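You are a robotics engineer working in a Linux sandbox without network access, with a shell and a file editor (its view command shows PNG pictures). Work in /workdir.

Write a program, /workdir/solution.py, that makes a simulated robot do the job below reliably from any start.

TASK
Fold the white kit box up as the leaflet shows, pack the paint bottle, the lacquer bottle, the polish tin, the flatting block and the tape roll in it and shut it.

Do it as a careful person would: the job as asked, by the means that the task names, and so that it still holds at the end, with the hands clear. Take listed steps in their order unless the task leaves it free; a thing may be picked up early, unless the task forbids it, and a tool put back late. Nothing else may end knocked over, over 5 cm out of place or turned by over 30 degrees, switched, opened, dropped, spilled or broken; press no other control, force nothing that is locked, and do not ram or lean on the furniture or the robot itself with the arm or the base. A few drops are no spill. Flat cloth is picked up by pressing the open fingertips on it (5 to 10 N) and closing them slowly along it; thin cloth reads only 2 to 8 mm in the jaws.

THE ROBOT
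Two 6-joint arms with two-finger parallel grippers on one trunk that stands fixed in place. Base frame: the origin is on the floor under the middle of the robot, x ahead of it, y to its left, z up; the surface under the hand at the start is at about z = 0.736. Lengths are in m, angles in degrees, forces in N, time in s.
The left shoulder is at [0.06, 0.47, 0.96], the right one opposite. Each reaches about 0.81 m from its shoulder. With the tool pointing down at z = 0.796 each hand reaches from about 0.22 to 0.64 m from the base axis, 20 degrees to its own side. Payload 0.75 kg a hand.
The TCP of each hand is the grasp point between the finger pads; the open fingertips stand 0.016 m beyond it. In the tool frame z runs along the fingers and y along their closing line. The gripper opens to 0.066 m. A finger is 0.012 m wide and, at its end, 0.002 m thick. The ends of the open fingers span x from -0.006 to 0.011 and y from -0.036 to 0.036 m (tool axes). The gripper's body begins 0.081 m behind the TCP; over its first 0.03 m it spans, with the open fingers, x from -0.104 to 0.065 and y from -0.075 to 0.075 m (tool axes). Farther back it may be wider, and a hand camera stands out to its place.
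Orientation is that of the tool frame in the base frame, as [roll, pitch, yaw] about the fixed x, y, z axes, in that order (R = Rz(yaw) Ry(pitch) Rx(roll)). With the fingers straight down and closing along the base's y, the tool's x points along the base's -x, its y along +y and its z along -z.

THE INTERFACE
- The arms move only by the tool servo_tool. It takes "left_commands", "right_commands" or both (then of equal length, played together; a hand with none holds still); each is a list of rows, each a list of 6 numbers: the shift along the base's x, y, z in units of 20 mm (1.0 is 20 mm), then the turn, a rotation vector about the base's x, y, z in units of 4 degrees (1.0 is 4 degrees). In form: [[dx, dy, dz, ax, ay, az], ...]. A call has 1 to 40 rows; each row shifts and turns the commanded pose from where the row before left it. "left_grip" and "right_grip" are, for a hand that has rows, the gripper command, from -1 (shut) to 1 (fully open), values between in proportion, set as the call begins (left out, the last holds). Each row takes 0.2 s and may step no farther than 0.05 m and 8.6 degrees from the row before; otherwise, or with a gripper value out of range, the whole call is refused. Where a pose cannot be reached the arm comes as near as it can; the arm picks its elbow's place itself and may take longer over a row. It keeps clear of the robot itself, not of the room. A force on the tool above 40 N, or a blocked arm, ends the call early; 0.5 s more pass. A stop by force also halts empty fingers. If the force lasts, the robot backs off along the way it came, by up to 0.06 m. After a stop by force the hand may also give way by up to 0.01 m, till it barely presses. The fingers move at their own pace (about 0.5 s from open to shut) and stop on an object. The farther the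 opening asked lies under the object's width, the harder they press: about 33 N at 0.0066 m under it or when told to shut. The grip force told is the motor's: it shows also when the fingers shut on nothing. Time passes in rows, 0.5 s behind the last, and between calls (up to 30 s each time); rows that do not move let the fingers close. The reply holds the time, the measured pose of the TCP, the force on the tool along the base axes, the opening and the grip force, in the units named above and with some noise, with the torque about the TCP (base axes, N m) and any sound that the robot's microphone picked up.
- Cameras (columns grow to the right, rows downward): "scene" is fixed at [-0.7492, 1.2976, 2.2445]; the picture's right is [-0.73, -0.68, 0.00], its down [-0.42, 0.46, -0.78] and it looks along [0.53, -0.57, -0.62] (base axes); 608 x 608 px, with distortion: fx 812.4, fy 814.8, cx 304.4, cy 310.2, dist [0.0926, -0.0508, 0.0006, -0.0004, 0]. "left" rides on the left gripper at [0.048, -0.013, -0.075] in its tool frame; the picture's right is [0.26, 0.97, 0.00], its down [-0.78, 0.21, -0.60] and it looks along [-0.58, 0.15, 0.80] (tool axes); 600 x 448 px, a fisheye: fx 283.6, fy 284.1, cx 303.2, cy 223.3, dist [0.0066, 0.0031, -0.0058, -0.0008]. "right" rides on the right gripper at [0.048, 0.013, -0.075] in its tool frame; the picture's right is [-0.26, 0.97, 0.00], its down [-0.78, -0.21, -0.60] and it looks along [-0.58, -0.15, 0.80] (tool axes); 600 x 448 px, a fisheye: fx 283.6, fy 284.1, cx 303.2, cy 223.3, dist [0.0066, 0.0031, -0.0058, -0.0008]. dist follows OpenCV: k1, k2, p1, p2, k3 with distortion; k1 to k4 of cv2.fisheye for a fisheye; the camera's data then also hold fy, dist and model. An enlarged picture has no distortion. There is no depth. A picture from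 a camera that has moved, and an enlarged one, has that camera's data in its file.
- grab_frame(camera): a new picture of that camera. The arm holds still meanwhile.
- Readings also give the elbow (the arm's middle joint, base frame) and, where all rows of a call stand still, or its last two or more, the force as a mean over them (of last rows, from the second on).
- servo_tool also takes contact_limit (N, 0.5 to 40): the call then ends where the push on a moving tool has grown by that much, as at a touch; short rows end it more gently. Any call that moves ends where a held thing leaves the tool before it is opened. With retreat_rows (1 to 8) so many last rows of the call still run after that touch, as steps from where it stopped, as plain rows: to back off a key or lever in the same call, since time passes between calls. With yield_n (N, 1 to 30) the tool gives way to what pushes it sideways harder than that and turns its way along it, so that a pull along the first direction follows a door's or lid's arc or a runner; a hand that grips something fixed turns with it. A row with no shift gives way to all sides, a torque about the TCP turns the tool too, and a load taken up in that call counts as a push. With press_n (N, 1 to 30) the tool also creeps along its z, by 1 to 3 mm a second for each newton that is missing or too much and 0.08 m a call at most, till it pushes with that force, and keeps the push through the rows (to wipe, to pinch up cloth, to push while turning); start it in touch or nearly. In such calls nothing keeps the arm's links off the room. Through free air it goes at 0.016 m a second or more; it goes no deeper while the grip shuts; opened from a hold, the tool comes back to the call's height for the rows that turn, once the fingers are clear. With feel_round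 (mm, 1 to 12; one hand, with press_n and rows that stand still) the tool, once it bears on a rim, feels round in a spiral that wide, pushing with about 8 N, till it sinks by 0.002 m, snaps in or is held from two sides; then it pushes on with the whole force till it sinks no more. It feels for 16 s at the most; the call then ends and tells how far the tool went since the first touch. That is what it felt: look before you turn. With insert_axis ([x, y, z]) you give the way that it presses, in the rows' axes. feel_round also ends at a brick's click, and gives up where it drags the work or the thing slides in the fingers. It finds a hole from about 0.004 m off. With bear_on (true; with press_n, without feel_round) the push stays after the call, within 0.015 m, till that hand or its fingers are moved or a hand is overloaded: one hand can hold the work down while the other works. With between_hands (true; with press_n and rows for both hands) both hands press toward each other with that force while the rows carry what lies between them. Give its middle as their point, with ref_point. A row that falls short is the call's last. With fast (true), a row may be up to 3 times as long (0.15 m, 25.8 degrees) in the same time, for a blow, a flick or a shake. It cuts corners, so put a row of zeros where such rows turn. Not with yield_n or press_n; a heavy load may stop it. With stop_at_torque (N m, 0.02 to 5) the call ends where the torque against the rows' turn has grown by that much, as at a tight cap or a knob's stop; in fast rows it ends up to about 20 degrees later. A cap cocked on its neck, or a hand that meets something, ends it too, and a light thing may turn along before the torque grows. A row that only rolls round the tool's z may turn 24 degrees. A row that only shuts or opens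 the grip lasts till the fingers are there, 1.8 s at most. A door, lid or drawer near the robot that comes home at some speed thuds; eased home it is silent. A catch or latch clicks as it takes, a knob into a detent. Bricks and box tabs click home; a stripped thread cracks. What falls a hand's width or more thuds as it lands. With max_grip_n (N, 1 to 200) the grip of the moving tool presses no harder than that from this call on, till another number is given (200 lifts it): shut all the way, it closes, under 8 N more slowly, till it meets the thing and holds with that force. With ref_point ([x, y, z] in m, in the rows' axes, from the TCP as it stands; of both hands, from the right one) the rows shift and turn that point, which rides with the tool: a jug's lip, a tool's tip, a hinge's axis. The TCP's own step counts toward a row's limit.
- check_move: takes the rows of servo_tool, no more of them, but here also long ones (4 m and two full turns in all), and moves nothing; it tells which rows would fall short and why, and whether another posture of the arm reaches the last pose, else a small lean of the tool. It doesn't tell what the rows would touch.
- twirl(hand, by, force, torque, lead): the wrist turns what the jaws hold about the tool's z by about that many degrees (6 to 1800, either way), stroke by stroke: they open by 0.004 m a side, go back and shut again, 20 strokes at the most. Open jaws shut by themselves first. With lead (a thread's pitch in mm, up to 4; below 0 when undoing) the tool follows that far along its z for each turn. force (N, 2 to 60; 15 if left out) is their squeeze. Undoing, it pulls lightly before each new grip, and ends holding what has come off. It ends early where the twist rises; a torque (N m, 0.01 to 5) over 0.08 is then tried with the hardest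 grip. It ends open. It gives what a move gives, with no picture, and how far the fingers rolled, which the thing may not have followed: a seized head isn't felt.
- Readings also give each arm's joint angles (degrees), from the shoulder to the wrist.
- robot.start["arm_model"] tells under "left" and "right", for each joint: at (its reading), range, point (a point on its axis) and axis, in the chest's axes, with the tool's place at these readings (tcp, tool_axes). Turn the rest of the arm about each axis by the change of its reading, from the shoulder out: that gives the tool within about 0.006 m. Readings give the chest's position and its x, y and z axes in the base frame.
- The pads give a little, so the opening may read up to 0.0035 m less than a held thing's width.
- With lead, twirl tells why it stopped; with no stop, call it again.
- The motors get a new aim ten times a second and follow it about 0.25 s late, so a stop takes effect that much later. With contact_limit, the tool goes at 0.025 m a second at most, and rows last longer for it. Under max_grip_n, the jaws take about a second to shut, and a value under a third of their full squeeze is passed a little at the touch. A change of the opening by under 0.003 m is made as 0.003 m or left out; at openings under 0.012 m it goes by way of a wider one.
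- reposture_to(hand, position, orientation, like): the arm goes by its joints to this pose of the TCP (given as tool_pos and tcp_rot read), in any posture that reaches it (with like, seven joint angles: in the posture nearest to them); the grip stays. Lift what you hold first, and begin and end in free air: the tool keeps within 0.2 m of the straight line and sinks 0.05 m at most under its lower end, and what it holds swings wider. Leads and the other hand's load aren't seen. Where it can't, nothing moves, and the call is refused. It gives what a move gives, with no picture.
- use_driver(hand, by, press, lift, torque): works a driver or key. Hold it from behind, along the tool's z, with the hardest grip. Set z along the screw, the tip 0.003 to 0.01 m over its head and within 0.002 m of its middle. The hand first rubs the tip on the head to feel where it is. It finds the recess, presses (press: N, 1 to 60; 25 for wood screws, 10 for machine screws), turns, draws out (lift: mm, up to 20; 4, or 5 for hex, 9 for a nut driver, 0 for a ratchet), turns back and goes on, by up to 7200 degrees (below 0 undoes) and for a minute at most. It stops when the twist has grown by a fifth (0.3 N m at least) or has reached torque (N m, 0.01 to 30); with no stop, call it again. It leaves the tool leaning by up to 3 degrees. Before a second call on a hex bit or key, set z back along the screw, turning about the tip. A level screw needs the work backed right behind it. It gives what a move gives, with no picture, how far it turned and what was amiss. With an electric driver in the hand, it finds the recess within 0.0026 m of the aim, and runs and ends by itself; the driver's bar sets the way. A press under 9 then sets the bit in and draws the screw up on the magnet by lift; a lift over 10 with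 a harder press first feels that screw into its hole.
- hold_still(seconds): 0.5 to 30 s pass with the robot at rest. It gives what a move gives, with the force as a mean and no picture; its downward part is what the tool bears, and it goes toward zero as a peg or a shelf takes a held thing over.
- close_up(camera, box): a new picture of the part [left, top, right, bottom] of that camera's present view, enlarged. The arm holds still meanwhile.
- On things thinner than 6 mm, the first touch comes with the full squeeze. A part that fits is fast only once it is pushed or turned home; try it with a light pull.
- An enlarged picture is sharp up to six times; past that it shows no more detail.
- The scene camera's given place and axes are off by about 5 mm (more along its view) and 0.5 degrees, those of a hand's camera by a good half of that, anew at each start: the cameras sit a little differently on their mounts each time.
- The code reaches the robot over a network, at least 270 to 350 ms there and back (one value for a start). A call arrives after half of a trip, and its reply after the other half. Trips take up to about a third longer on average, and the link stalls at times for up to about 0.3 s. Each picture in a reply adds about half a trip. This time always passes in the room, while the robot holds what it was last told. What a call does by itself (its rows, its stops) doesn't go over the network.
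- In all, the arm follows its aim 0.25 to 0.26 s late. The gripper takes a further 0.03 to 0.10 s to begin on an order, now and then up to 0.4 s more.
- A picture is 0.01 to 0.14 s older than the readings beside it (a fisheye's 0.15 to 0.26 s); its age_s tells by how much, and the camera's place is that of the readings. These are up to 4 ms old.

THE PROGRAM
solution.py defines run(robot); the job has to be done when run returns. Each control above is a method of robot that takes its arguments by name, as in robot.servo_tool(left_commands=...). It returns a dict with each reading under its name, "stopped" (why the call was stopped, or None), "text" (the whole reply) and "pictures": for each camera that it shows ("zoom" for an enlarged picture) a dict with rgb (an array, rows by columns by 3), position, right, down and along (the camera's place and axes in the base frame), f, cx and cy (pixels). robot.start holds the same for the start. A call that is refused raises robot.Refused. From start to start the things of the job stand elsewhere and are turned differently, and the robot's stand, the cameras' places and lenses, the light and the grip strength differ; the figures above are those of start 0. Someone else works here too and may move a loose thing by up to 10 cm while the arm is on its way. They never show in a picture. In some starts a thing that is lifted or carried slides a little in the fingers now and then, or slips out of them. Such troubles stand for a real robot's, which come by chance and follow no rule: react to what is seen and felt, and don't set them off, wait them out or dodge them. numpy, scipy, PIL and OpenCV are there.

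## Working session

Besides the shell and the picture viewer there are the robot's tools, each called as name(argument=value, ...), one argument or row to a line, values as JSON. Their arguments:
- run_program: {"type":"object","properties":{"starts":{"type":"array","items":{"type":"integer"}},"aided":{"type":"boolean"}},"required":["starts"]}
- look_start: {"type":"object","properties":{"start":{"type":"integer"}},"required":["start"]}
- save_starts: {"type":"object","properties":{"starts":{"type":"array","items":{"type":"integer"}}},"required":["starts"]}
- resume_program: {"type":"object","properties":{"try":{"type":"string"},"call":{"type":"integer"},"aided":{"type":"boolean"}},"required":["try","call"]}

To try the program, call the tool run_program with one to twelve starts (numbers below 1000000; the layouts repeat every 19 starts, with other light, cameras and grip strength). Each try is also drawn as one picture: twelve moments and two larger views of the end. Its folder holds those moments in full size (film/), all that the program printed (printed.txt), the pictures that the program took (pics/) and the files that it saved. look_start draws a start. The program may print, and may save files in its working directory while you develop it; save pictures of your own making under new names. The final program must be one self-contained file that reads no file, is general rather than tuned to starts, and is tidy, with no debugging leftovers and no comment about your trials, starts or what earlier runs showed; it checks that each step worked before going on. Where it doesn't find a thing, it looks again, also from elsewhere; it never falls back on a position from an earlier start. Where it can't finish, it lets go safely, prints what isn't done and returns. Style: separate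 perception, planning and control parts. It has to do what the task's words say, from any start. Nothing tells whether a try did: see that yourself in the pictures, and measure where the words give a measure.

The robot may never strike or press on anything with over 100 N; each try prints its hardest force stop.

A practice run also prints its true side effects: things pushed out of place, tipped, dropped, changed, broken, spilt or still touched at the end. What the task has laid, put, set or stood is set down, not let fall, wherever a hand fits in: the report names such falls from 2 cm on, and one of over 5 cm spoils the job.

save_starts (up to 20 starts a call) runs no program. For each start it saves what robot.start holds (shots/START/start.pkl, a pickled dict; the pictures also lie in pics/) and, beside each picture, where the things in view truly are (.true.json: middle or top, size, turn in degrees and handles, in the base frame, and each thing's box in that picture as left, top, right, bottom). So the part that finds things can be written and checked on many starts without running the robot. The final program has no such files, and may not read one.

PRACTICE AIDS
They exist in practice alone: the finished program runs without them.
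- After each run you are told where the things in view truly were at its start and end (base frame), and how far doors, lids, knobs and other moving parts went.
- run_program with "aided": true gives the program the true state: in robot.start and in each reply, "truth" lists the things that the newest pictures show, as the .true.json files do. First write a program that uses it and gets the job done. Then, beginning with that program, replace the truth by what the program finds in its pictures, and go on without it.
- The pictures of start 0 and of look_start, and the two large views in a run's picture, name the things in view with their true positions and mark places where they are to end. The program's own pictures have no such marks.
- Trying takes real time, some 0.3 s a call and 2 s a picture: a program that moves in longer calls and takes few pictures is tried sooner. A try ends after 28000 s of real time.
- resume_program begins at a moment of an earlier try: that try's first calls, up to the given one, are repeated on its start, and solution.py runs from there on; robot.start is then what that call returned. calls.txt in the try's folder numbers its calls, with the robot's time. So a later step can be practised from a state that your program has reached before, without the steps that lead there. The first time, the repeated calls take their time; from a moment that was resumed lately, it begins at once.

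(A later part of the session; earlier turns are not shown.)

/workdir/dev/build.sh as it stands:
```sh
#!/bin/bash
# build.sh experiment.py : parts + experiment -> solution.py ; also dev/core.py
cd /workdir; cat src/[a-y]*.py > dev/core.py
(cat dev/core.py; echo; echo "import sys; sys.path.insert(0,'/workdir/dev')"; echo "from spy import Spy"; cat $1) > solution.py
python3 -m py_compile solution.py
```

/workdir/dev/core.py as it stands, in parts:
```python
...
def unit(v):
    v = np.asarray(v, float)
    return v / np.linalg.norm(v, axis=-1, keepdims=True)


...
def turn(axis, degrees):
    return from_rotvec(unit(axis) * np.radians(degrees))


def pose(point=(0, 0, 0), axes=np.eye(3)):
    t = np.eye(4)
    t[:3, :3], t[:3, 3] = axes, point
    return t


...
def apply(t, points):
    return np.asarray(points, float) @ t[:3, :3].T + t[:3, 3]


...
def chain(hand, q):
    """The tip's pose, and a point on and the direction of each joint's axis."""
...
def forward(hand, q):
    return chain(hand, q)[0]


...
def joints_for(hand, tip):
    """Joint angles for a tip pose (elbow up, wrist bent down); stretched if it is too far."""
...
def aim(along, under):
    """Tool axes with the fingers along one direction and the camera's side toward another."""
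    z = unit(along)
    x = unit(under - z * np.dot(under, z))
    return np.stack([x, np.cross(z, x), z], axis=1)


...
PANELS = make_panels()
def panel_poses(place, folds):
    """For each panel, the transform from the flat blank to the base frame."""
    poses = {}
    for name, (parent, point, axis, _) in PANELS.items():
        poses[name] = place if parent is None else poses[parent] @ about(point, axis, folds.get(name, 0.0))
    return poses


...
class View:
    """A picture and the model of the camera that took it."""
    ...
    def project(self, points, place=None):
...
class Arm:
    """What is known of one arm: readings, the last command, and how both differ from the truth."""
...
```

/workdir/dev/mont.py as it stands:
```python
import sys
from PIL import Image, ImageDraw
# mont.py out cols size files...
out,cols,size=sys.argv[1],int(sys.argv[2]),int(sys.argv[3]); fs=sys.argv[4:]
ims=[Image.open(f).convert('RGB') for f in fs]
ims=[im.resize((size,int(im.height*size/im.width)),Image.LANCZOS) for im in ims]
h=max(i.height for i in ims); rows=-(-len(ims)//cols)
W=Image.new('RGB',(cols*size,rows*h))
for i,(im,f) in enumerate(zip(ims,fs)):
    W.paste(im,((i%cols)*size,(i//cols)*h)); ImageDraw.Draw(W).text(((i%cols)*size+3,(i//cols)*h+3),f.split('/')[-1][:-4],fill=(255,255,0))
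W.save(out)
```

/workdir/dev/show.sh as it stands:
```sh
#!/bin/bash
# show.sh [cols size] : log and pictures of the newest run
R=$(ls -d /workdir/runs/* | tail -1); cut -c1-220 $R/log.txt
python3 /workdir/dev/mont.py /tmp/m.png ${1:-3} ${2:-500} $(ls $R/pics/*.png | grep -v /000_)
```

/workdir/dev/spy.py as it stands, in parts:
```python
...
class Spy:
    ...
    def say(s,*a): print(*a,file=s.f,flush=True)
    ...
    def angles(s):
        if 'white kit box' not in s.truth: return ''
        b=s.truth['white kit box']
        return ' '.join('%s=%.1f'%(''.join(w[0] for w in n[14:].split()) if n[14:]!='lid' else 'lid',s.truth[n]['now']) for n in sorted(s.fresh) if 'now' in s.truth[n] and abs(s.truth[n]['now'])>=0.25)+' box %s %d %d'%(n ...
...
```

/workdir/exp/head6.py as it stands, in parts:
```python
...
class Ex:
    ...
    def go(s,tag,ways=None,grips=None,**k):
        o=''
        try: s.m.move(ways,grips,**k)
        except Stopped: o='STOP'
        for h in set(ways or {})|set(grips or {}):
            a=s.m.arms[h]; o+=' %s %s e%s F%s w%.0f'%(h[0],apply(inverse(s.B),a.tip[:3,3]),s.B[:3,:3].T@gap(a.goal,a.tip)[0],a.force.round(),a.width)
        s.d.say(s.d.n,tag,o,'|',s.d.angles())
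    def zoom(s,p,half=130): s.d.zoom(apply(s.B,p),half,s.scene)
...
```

View /tmp/m.png

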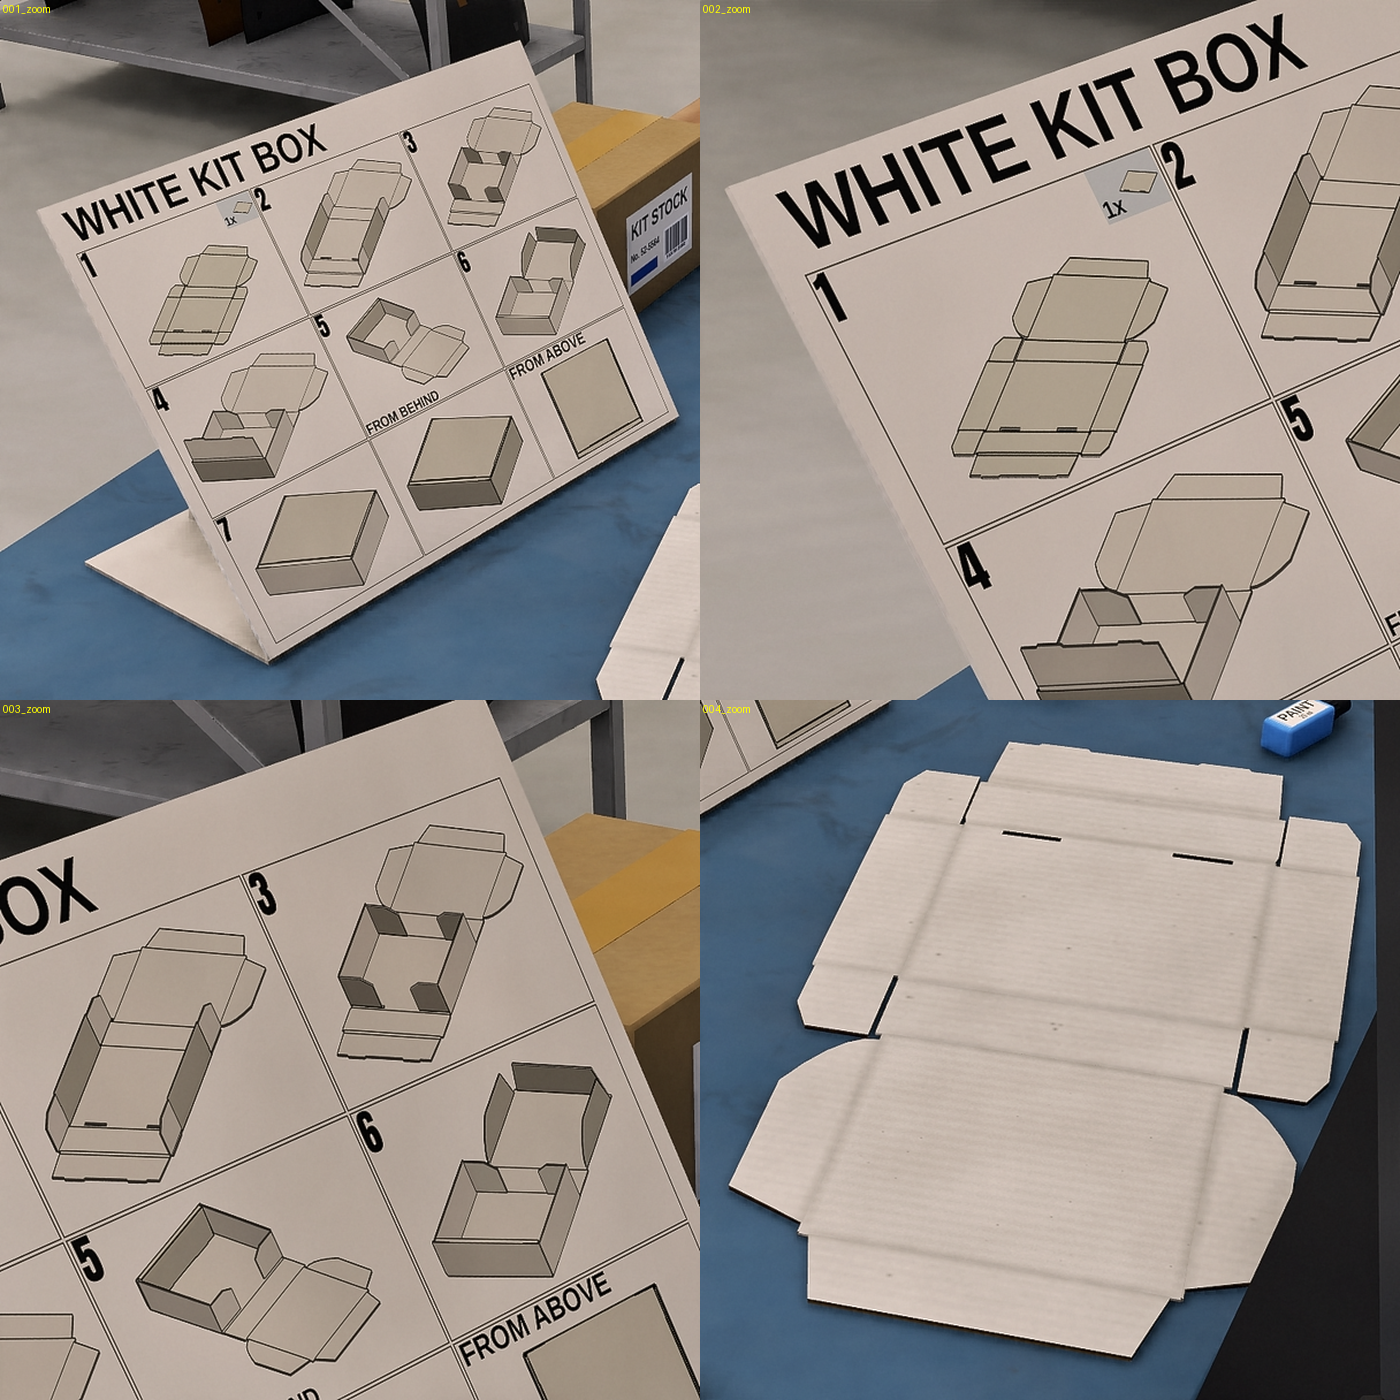

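```bash
cd /workdir && sed -n 38,46p runs/024*/calls.txt | cut -c1-150; cat exp/head6.py - > exp/e9.py <<'EOF'
def main(e):
    W=e.W; L,R='left','right'; A=e.m.arms
    e.zoom([60,-20,0],150)
    w,roll=60,12
    RR=turn(Y,roll)@aim([0,0.75,-1],-Y); s=np.sign(RR[0,1])
    P=lambda u,z,v=-15: W([u,v,z],RR,(6,s*w/2,0))
    A[R].loaded=True
    e.go('pre',{R:P(140,8)},speed=60)
    for t in (0,0,0,0,3,3,10,10,30):
        e.go('fold',{R:[P(88,30)]},speed=100)
        if t: e.d.hold_still(seconds=t)
        e.d.say(t,e.d.last['time'],e.d.angles())
        e.go('free',{R:[P(138,20)]},speed=100)
EOF
dev/build.sh exp/e9.py
```

```text
38 92.3 s servo_tool
39 94.0 s servo_tool
40 95.4 s servo_tool
41 97.2 s servo_tool
42 99.5 s servo_tool
43 101.7 s servo_tool
44 104.2 s servo_tool
45 106.7 s servo_tool
46 109.3 s servo_tool
```

resume_program(
  try="024_start6",
  call=41,
  aided=true,
)

```text
start 6: the program ran to its end; ended at 190 s after 25 calls; force stops 0; side effects: kit box is still touched; picture: runs/026_start6/film.png
truly, at the start (base frame, m): white kit box middle [0.39, -0.05, 0.742], turned 0.0 degrees; paint bottle middle [0.35, -0.336, 0.751], turned -85.0 degrees; white kit box inside top [0.39, -0.049, 0.743], turned 0.0 degrees; lacquer bottle middle [0.384, -0.455, 0.751], turned -91.0 degrees; polish tin middle [0.49, -0.34, 0.75], turned 131.0 degrees; flatting block middle [0.283, 0.336, 0.75], turned -37.0 degrees; tape roll middle [0.444, 0.369, 0.749], turned 100.0 degrees; white kit box back wall middle [0.39, 0.062, 0.742], turned to -0.0 degrees (shut 90.0, open 0.0); white kit box left back ear middle [0.268, 0.062, 0.742], turned to 0.0 degrees (shut 90.0, open 0.0); white kit box lid middle [0.39, 0.169, 0.742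], turned to 0.0 degrees (shut 90.0, open 0.0); white kit box left lid wing middle [0.279, 0.172, 0.742], turned to 0.0 degrees (shut 90.0, open 0.0); white kit box left side middle [0.268, -0.05, 0.742], turned to 0.0 degrees (shut 90.0, open 0.0); white kit box right back ear middle [0.512, 0.061, 0.742], turned to 0.0 degrees (shut 90.0, open 0.0); white kit box right lid wing middle [0.502, 0.172, 0.742], turned to 0.0 degrees (shut 90.0, open 0.0); white kit box left front ear middle [0.268, -0.163, 0.742], turned to -0.0 degrees (shut 90.0, open 0.0); white kit box right side middle [0.512, -0.05, 0.742], turned to 0.0 degrees (shut 90.0, open 0.0)
truly, at the end (base frame, m): white kit box middle [0.379, -0.053, 0.742], turned -4.0 degrees; paint bottle middle [0.35, -0.336, 0.751], turned -85.0 degrees; white kit box inside top [0.379, -0.052, 0.743], turned -4.0 degrees; lacquer bottle middle [0.384, -0.455, 0.751], turned -91.0 degrees; polish tin middle [0.49, -0.34, 0.75], turned 131.0 degrees; flatting block middle [0.283, 0.336, 0.75], turned -37.0 degrees; tape roll middle [0.444, 0.369, 0.749], turned 100.0 degrees; white kit box right side middle [0.492, -0.061, 0.761], turned to 49.7 degrees (shut 90.0, open 0.0); white kit box left side middle [0.257, -0.045, 0.742], turned to 0.0 degrees (shut 90.0, open 0.0); white kit box right front ear middle [0.484, -0.173, 0.761], turned to 0.0 degrees (shut 90.0, open 0.0); white kit box back wall middle [0.387, 0.059, 0.742], turned to 0.0 degrees (shut 90.0, open 0.0); white kit box front wall middle [0.372, -0.165, 0.742], turned to 0.0 degrees (shut 90.0, open 0.0); white kit box right back ear middle [0.499, 0.051, 0.761], turned to 0.0 degrees (shut 90.0, open 0.0); white kit box wall top middle [0.37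, -0.194, 0.742], turned to -0.0 degrees (shut 90.0, open 0.0); white kit box left back ear middle [0.265, 0.066, 0.742], turned to 0.0 degrees (shut 90.0, open 0.0); white kit box left front ear middle [0.25, -0.157, 0.742], turned to 0.0 degrees (shut 90.0, open 0.0)
truly, parts that move: white kit box back wall turns from 90 (shut) to 0 (open) degrees: -0 at the start, -0 to -0 on the way, 0 at the end; white kit box left back ear turns from 90 (shut) to 0 (open) degrees: 0 at the start, 0 to 0 on the way, 0 at the end; white kit box lid turns from 90 (shut) to 0 (open) degrees: 0 at the start, 0 to 0 on the way, 0 at the end; white kit box left lid wing turns from 90 (shut) to 0 (open) degrees: 0 at the start, 0 to 0 on the way, 0 at the end; white kit box left side turns from 90 (shut) to 0 (open) degrees: 0 at the start, 0 to 0 on the way, 0 at the end; white kit box right back ear turns from 90 (shut) to 0 (open) degrees: 0 at the start, 0 to 0 on the way, 0 at the end; white kit box right lid wing turns from 90 (shut) to 0 (open) degrees: 0 at the start, 0 to 0 on the way, 0 at the end; white kit box left front ear turns from 90 (shut) to 0 (open) degrees: -0 at the start, -0 to -0 on the way, 0 at the end
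```

```bash
cd /workdir; dev/show.sh
```

```text
2 pre  r [111.5 -12.9   9. ] e[ 0.1 -2.7 -8.8] F[21.  9. -6.] w60 | rs=27.4 box [386, -50, 742] 0 0
3 fold  r [ 65.4 -14.6  32.7] e[ 6.  -4.4 -7. ] F[22. 11. -5.] w61 | rs=97.0 box [386, -50, 742] 0 0
0 100.8 rs=97.0 box [386, -50, 742] 0 0
4 free  r [104.2 -12.3  16. ] e[ -5.2  -2.1 -13.8] F[-17.  -9.   4.] w60 | rs=47.6 box [386, -50, 742] 0 0
5 fold  r [ 65.6 -19.2  23.9] e[  6.2  -9.  -15.8] F[ 24.  10. -11.] w61 | rs=83.7 box [382, -52, 742] -2 0
0 104.1 rs=83.7 box [382, -52, 742] -2 0
6 free  r [105.3 -10.   18.6] e[ -4.1   0.2 -11.2] F[-17.  -9.   4.] w60 | rs=47.6 box [382, -51, 742] -2 0
7 fold  r [ 63.  -15.5  27.3] e[  3.6  -5.3 -12.4] F[ 24.  12. -10.] w61 | rs=89.1 box [381, -52, 742] -3 0
0 107.4 rs=89.1 box [381, -52, 742] -3 0
8 free  r [104.9 -10.2  17.7] e[ -4.5  -0.  -12.1] F[-18.  -9.   4.] w60 | rs=47.7 box [381, -52, 742] -3 0
9 fold  r [ 61.8 -15.1  26.9] e[  2.4  -4.9 -12.8] F[ 23.  12. -10.] w61 | rs=89.0 box [380, -53, 742] -3 0
0 110.7 rs=89.0 box [380, -53, 742] -3 0
10 free  r [104.8 -10.6  17.7] e[ -4.6  -0.4 -12. ] F[-18. -10.   5.] w60 | rs=47.8 box [380, -53, 742] -3 0
11 fold  r [ 62.4 -13.5  27.6] e[  3.   -3.3 -12.1] F[ 24.  13. -10.] w61 | rs=87.1 box [380, -53, 742] -3 0
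3 118.0 rs=87.4 box [380, -53, 742] -3 0
13 free  r [103.8 -11.1  17. ] e[ -5.6  -0.9 -12.7] F[-18.  -9.   4.] w60 | rs=47.8 box [380, -53, 742] -3 0
14 fold  r [ 61.7 -13.1  26.9] e[  2.3  -2.9 -12.8] F[ 23.  13. -10.] w61 | rs=88.9 box [380, -53, 742] -3 0
3 125.1 rs=89.3 box [380, -53, 742] -3 0
16 free  r [103.8 -10.6  17.2] e[ -5.6  -0.4 -12.5] F[-18.  -9.   5.] w60 | rs=48.2 box [380, -53, 742] -3 0
17 fold  r [ 62.5 -13.4  27.4] e[  3.1  -3.2 -12.3] F[ 24.  12. -10.] w61 | rs=86.7 box [380, -53, 742] -3 0
10 139.2 rs=87.1 box [380, -53, 742] -3 0
19 free  r [103.3 -10.6  16.6] e[ -6.1  -0.4 -13.1] F[-16.  -9.   4.] w60 | rs=48.2 box [380, -53, 742] -3 0
20 fold  r [ 61.1 -14.3  26.4] e[  1.7  -4.1 -13.4] F[ 24.  12. -10.] w61 | rs=89.5 box [379, -53, 742] -4 0
10 153.6 rs=90.8 box [379, -53, 742] -4 0
22 free  r [103.6 -10.5  17.3] e[ -5.8  -0.3 -12.4] F[-16. -10.   4.] w60 | rs=49.7 box [379, -53, 742] -4 0
23 fold  r [ 61.5 -13.9  26.2] e[  2.1  -3.7 -13.5] F[ 23.  13. -10.] w61 | rs=87.8 box [379, -53, 742] -4 0
30 187.8 rs=88.3 box [379, -53, 742] -4 0
25 free  r [103.2 -11.2  16. ] e[ -6.2  -1.  -13.7] F[-17.  -9.   4.] w60 | rs=49.7 box [379, -53, 742] -4 0
```

```bash
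cd /workdir
cat dev/geom.py | head -30; cat exp/head6.py - > exp/e10.py <<'EOF'
def main(e):
    L,R='left','right'; A=e.m.arms
    c=e.scene; print(c['position'],c['along'],c['right'])
    e.go('l',{L:pose((300,330,1000),aim([0,-0.1,-1],-X))})
    p=np.array([400.,-120,830]); d=unit(p+Z*80-np.array(c['position'])*1e3); r=unit(np.cross(d,Z)); dn=np.cross(d,r)
    for along,under,w in ((-Z,r,0),(-Z,-np.cross(r,Z),66),(-Z,np.cross(r,Z),66),(r*-1-Z*0.3,-Z,30)):
        T=pose(p,aim(along,under)); q=np.degrees(joints_for(R,T)); e.d.say(q)
        if abs(q[5])>170 or q[1]>68 or q[4]<15: continue
        e.go('r',{R:T},{R:w})
        e.d.zoom(apply(T,[0,0,-90]),130,c)
EOF
dev/build.sh exp/e10.py; python3 dev/dry.py 6 v
```

```text
import json,glob
import numpy as np
acc={}
for s in range(19):
    d={}
    for c in ['scene','left','right']:
        for t in json.load(open(f'shots/{s}/pics/000_{c}.true.json'))['things']:
            d.setdefault(t['name'],t)
    b=d['white kit box']; a=np.radians(b['yaw']); 
    # refine yaw
    pts=[np.array(d[n]['centre'][:2]) for n in ['white kit box '+k for k in ['inner wall','wall top','front wall','back wall','lid','lid flap']] if n in d]+[np.array(b['centre'][:2])]
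    P=np.array(pts); u,sv,vt=np.linalg.svd(P-P.mean(0)); v=vt[0]
    if v@np.array([-np.sin(a),np.cos(a)])<0: v=-v
    a=np.arctan2(-v[0],v[1])
    R=np.array([[np.cos(a),-np.sin(a),0],[np.sin(a),np.cos(a),0],[0,0,1]])
    for n,t in d.items():
        if n.startswith('white kit box '):
            for k in ['centre','pivot','top']:
                if k in t: acc.setdefault((n[14:],k),[]).append(R.T@(np.array(t[k])-b['centre']))
            if 'handles' in t: acc.setdefault((n[14:],'handle'),[]).append(R.T@(np.array(t['handles'][0])-b['centre']))
            if 'axis' in t: acc.setdefault((n[14:],'axis'),[]).append(R.T@np.array(t['axis'])/1000)
for k in sorted(acc): print(k,len(acc[k]),np.round(np.mean(acc[k],0)*1000,1),np.round(np.std(acc[k],0)*1000,1))
[ 0.  -1.1  1.6] [ 0.3  0.8 -0.6] [ 0.9 -0.3  0. ]
!! right [ 45.  33.  83.   3.  65. 175.] 329 [ 400. -120.  830.]
0 l  l [-90.  380.  258.2] e[-0.  0. -0.] F[-17.  79. -27.] w66 |  box [390, -50, 742] 0 0
[  46.2   33.8   81.9   -0.    64.3 -112.2]
0 r  r [ 10.  -70.   88.2] e[-0. -0. -0.] F[  34.   65. -112.] w66 |  box [390, -50, 742] 0 0
[ 45.7  33.6  82.4   0.   64.  157.3]
1 r  r [ 10.  -70.   88.2] e[-0. -0. -0.] F[ 33.  65. 157.] w66 |  box [390, -50, 742] 0 0
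[ 46.   34.6  80.6  -0.   64.8 -22.4]
2 r  r [ 10.  -70.   88.2] e[-0. -0. -0.] F[ 34.  65. -23.] w66 |  box [390, -50, 742] 0 0
[  27.3   78.1   25.1   59.6  123.2 -118.8]
```

run_program(
  starts=[6],
  aided=true,
)

```text
start 6: the program ran to its end; ended at 15 s after 7 calls; force stops 0; side effects: none; picture: runs/027_start6/film.png
truly, at the start (base frame, m): white kit box middle [0.39, -0.05, 0.742], turned 0.0 degrees; paint bottle middle [0.35, -0.336, 0.751], turned -85.0 degrees; white kit box inside top [0.39, -0.049, 0.743], turned 0.0 degrees; lacquer bottle middle [0.384, -0.455, 0.751], turned -91.0 degrees; polish tin middle [0.49, -0.34, 0.75], turned 131.0 degrees; flatting block middle [0.283, 0.336, 0.75], turned -37.0 degrees; tape roll middle [0.444, 0.369, 0.749], turned 100.0 degrees; white kit box back wall middle [0.39, 0.062, 0.742], turned to -0.0 degrees (shut 90.0, open 0.0); white kit box left back ear middle [0.268, 0.062, 0.742], turned to 0.0 degrees (shut 90.0, open 0.0); white kit box lid middle [0.39, 0.169, 0.742], turned to 0.0 degrees (shut 90.0, open 0.0); white kit box left lid wing middle [0.279, 0.172, 0.742], turned to 0.0 degrees (shut 90.0, open 0.0); white kit box left side middle [0.268, -0.05, 0.742], turned to 0.0 degrees (shut 90.0, open 0.0); white kit box right back ear middle [0.512, 0.061, 0.742], turned to 0.0 degrees (shut 90.0, open 0.0); white kit box right lid wing middle [0.502, 0.172, 0.742], turned to 0.0 degrees (shut 90.0, open 0.0); white kit box left front ear middle [0.268, -0.163, 0.742], turned to -0.0 degrees (shut 90.0, open 0.0); white kit box right side middle [0.512, -0.05, 0.742], turned to 0.0 degrees (shut 90.0, open 0.0)
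truly, at the end (base frame, m): white kit box middle [0.39, -0.05, 0.742], turned 0.0 degrees; paint bottle middle [0.35, -0.336, 0.751], turned -85.0 degrees; white kit box inside top [0.39, -0.049, 0.743], turned 0.0 degrees; lacquer bottle middle [0.384, -0.455, 0.751], turned -91.0 degrees; polish tin middle [0.49, -0.34, 0.75], turned 131.0 degrees; flatting block middle [0.283, 0.336, 0.75], turned -37.0 degrees; tape roll middle [0.444, 0.369, 0.749], turned 100.0 degrees; white kit box front wall middle [0.39, -0.163, 0.742], turned to -0.0 degrees (shut 90.0, open 0.0); white kit box wall top middle [0.39, -0.191, 0.742], turned to -0.0 degrees (shut 90.0, open 0.0); white kit box inner wall middle [0.39, -0.22, 0.742], turned to -0.0 degrees (shut 90.0, open 0.0); white kit box right front ear middle [0.512, -0.163, 0.742], turned to -0.0 degrees (shut 90.0, open 0.0); white kit box left front ear middle [0.268, -0.163, 0.742], turned to -0.0 degrees (shut 90.0, open 0.0); white kit box right side middle [0.512, -0.05, 0.742], turned to 0.0 degrees (shut 90.0, open 0.0); white kit box left side middle [0.268, -0.05, 0.742], turned to 0.0 degrees (shut 90.0, open 0.0); white kit box back wall middle [0.39, 0.062, 0.742], turned to -0.0 degrees (shut 90.0, open 0.0); white kit box right back ear middle [0.512, 0.061, 0.742], turned to 0.0 degrees (shut 90.0, open 0.0)
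truly, parts that move: white kit box back wall turns from 90 (shut) to 0 (open) degrees: -0 at the start, -0 to -0 on the way, -0 at the end; white kit box left back ear turns from 90 (shut) to 0 (open) degrees: 0 at the start, 0 to 0 on the way, 0 at the end; white kit box lid turns from 90 (shut) to 0 (open) degrees: 0 at the start, 0 to 0 on the way, 0 at the end; white kit box left lid wing turns from 90 (shut) to 0 (open) degrees: 0 at the start, 0 to 0 on the way, 0 at the end; white kit box left side turns from 90 (shut) to 0 (open) degrees: 0 at the start, 0 to 0 on the way, 0 at the end; white kit box right back ear turns from 90 (shut) to 0 (open) degrees: 0 at the start, 0 to 0 on the way, 0 at the end; white kit box right lid wing turns from 90 (shut) to 0 (open) degrees: 0 at the start, 0 to 0 on the way, 0 at the end; white kit box left front ear turns from 90 (shut) to 0 (open) degrees: -0 at the start, -0 to -0 on the way, -0 at the end
[ 0.  -1.1  1.6] [ 0.3  0.8 -0.6] [ 0.9 -0.3  0. ]
```

```bash
cd /workdir && dev/show.sh 3 608
```

```text
1 l  l [-90.5 378.9 260.6] e[-0.5 -1.1  2.4] F[ 9. -6.  2.] w66 |  box [390, -50, 742] 0 0
[  46.2   33.8   81.9   -0.    64.3 -112.2]
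2 r  r [  7.9 -70.7  86.9] e[-2.1 -0.7 -1.3] F[-10. -10.   2.] w0 |  box [390, -50, 742] 0 0
[ 45.7  33.6  82.4   0.   64.  157.3]
   # 4 None ['right hand out of reach, approached as far as the arm can: row 11 (row 11: joint 6 at its end (1 is at the shoulder); short by 0.001 m and 4.0 degrees)']
4 r  r [ 10.1 -70.5  86.6] e[ 0.1 -0.5 -1.6] F[13. 12. -4.] w66 |  box [390, -50, 742] 0 0
[ 46.   34.6  80.6  -0.   64.8 -22.4]
   # 6 None ['right hand out of reach, approached as far as the arm can: row 1 (row 1: joint 6 at its end (1 is at the shoulder); short by 0.003 m and 7.0 degrees)']
6 r  r [  9.3 -70.3  86.9] e[-0.7 -0.3 -1.3] F[ 3.  4. -6.] w66 |  box [390, -50, 742] 0 0
[  27.3   78.1   25.1   59.6  123.2 -118.8]
```

View /tmp/m.png

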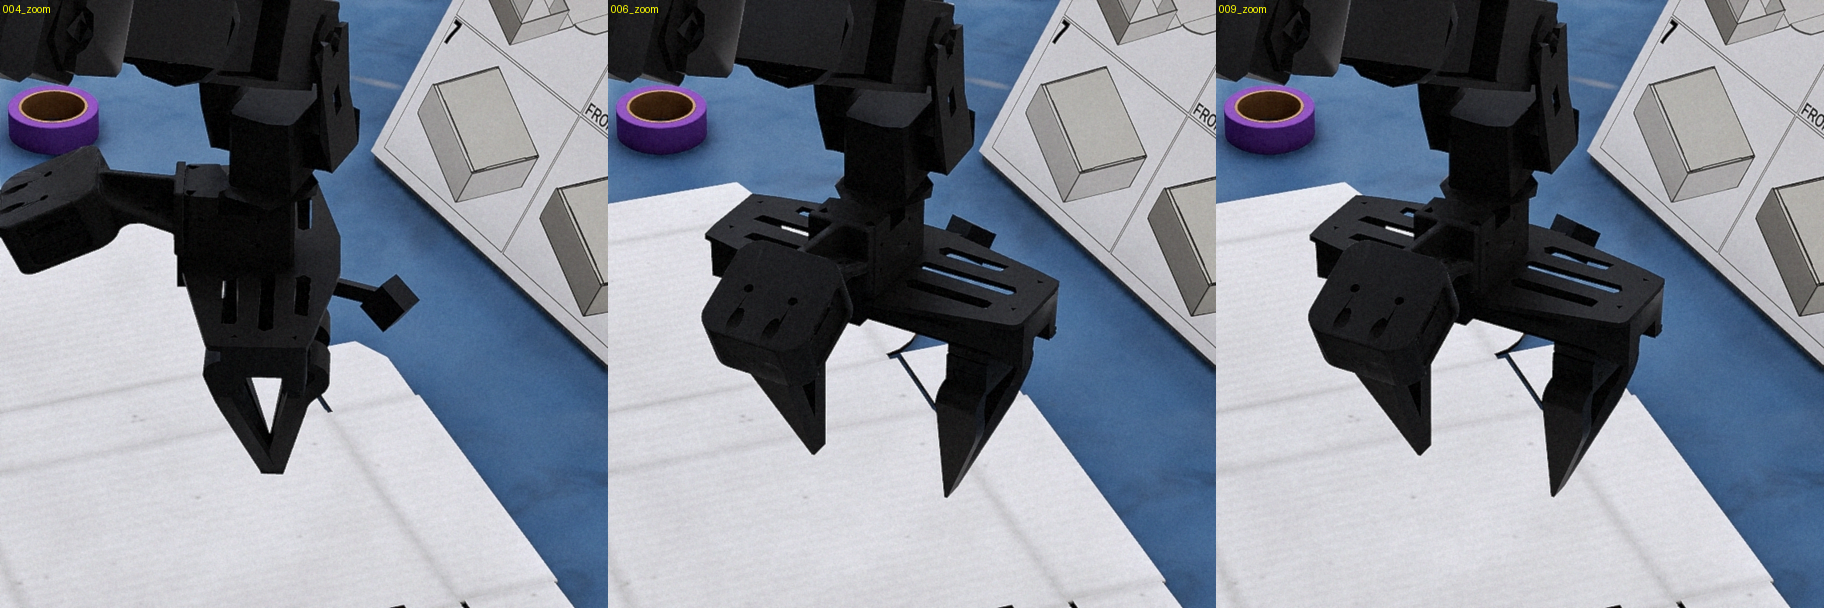

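```bash
cd /workdir && cat > dev/solid.py <<'EOF'
"""convex model of gripper+arm, distance checks and a simple renderer (dev only)"""
import sys; sys.path.insert(0,'/workdir/dev')
from core import *
from scipy.spatial import ConvexHull
def boxp(x,y,z): return np.array([[a,b,c] for a in x for b in y for c in z],float)
def finger(s,w):
    p=np.vstack([boxp((-5.5,5.5),(0,2.3),(0,)),boxp((-26,22),(4,27),(-66,)),boxp((-26,22),(6,33),(-97,))])
    p[:,1]=s*(p[:,1]+w/2); return p
def gripper(h,w):
    cy=-13 if h=='left' else 13
    return {'f+':finger(1,w),'f-':finger(-1,w),
     'rail':np.vstack([boxp((-24,18),(-75,75),(-90,-112)),boxp((-36,30),(-20,20),(-90,-112))]),
     'body':boxp((-40,15),(-22,22),(-110,-160)),
     'mount':np.vstack([boxp((-102,),(-24,24),(-100,)),boxp((-118,),(-24,24),(-124,)),boxp((-62,),(-24,24),(-120,)),boxp((-75,-40),(-24,24),(-152,))]),
     'cam':boxp((36,62),(cy-12,cy+12),(-86,-112)),
     'wrist':boxp((-28,24),(-26,26),(-160,-240))}
def rod(a,b,r):
    d=unit(b-a); e=unit(np.cross(d,Z+0.01)); f=np.cross(d,e)
    return np.array([p+r*(np.cos(t)*e+np.sin(t)*f) for p in (a,b) for t in np.arange(6)*np.pi/3])
def arm_solids(h,T,w):
    d={k:apply(T,p) for k,p in gripper(h,w).items()}
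    _,pts,_=chain(h,joints_for(h,T)); d['fore']=rod(pts[2],pts[3],32); d['upper']=rod(pts[1],pts[2],30)
    return d
def box_solids(B,folds):
    P=panel_poses(B,folds)
    return {n:apply(P[n],np.vstack([np.c_[PANELS[n][3],np.full(len(PANELS[n][3]),z)] for z in (-1.5,1.5)])) for n in PANELS}
def dist(a,b,it=60):
    """Gilbert's distance between convex hulls (0 if overlapping)"""
    x=a.mean(0)-b.mean(0); best=-1e9
    for _ in range(it):
        n=np.linalg.norm(x)
        if n<0.05: return 0.
        s=a[np.argmin(a@x)]-b[np.argmax(b@x)]; best=max(best,s@x/n)
        if n-best<0.3 or best>40: break
        d=s-x; x=x+d*np.clip(-x@d/(d@d),0,1)
    return max(best,0) if best>40 else n
def faces(p):
    H=ConvexHull(p); out={}
    for s,e in zip(H.simplices,H.equations): out.setdefault(tuple(np.round(e,3)),[]).append(s)
    return out
def render(solids,centre,d,scale=1.2,size=400):
    """orthographic z-buffer picture; solids = [(points, colour)]"""
    d=unit(d); r=unit(np.cross(d,Z)) if abs(d[2])<0.99 else -Y; dn=np.cross(d,r); M=np.stack([r,dn,d],1)
    img=np.full((size,size,3),(150,110,70),np.uint8); zb=np.full((size,size),1e9,np.float32); ids=np.zeros((size,size),np.int32); k=0
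    yy,xx=np.mgrid[:size,:size]
    for p,col in solids:
        q=(p-centre)@M*scale; q[:,:2]+=size/2
        for e,tris in faces(q).items():
            if e[2]>-1e-2: continue
            m=np.zeros((size,size),np.uint8); k+=1
            for t in tris: cv2.fillConvexPoly(m,np.round(q[t,:2]*16).astype(np.int32),1,shift=4)
            zs=q[np.ravel(tris),2]
            z=np.clip(-(e[0]*xx+e[1]*yy+e[3])/e[2],zs.min(),zs.max()); m=(m>0)&(z<zb)
            zb[m]=z[m]; ids[m]=k; img[m]=np.clip(np.array(col)*(0.65+0.35*abs(np.dot(e[:3],unit([0.3,0.6,0.7])))),0,255)
    return img
if __name__=='__main__':
    import pickle
    from spy import CAL6
    log=pickle.load(open('/workdir/runs/027_start6/log.pkl','rb')); out=[]
    for l in log:
        if l['call']=='close_up':
            v=View(l['pics']['zoom']); a=Arm('right',l['last']); o=np.radians(CAL6['right'][0]); T=forward('right',a.q+o)
            im=(v.rgb[...,::-1]/255)**0.5*255; im=im.astype(np.uint8).copy(); print(np.degrees(a.q))
            for p in gripper('right',a.width).values():
                cv2.polylines(im,[cv2.convexHull(v.project(apply(T,p)).astype(np.int32))],True,(0,0,255),1)
            out.append(im)
    cv2.imwrite('/tmp/m.png',np.hstack(out[:2]))
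    print([j['range'] for j in log[0]['reply']['arm_model']['right']['joints']] if 'joints' in log[0]['reply']['arm_model']['right'] else log[0]['reply']['arm_model']['right'])
EOF
python3 dev/solid.py
```

```text
[  45.17552904   33.4365882    82.65140983    2.99368916   64.43988544
 -112.21702015]
[  44.78414146   33.32519107   82.93077621    2.8358024    64.09421002
 -174.94970815]
[  45.04164022   33.2455702    82.99804924    2.39079907   64.15150848
 -174.99727635]
{'at': [49.93, 5.69, 0.0, 83.28, 0.15, 91.69, 49.89], 'range': [[-175.0, 175.0], [-104.0, 70.0], [0.0, 0.0], [2.0, 178.0], [-175.0, 175.0], [-105.0, 126.0], [-175.0, 175.0]], 'point': [[0.06, -0.47, -0.048], [0.06, -0.47, 0.0], [0.06, -0.47, 0.0], [0.1173, -0.4019, 0.2926], [0.246, -0.2488, 0.2962], [0.3104, -0.1723, 0.298], [0.3094, -0.1731, 0.1932]], 'axis': [[0.0, 0.0, 1.0], [-0.7653, 0.6437, 0.0], [0.0, 0.0, 0.0], [-0.7653, 0.6437, 0.0], [0.6436, 0.7652, 0.0179], [-0.7653, 0.6436, 0.0026], [-0.0095, -0.0072, -0.9999]], 'slides': [False, False, False, False, False, False, False], 'tcp': [0.3086, -0.1738, 0.0982], 'tool_axes': [[-1.0, 0.0, 0.0087], [-0.0001, 1.0, -0.0072], [-0.0087, -0.0072, -0.9999]]}
```

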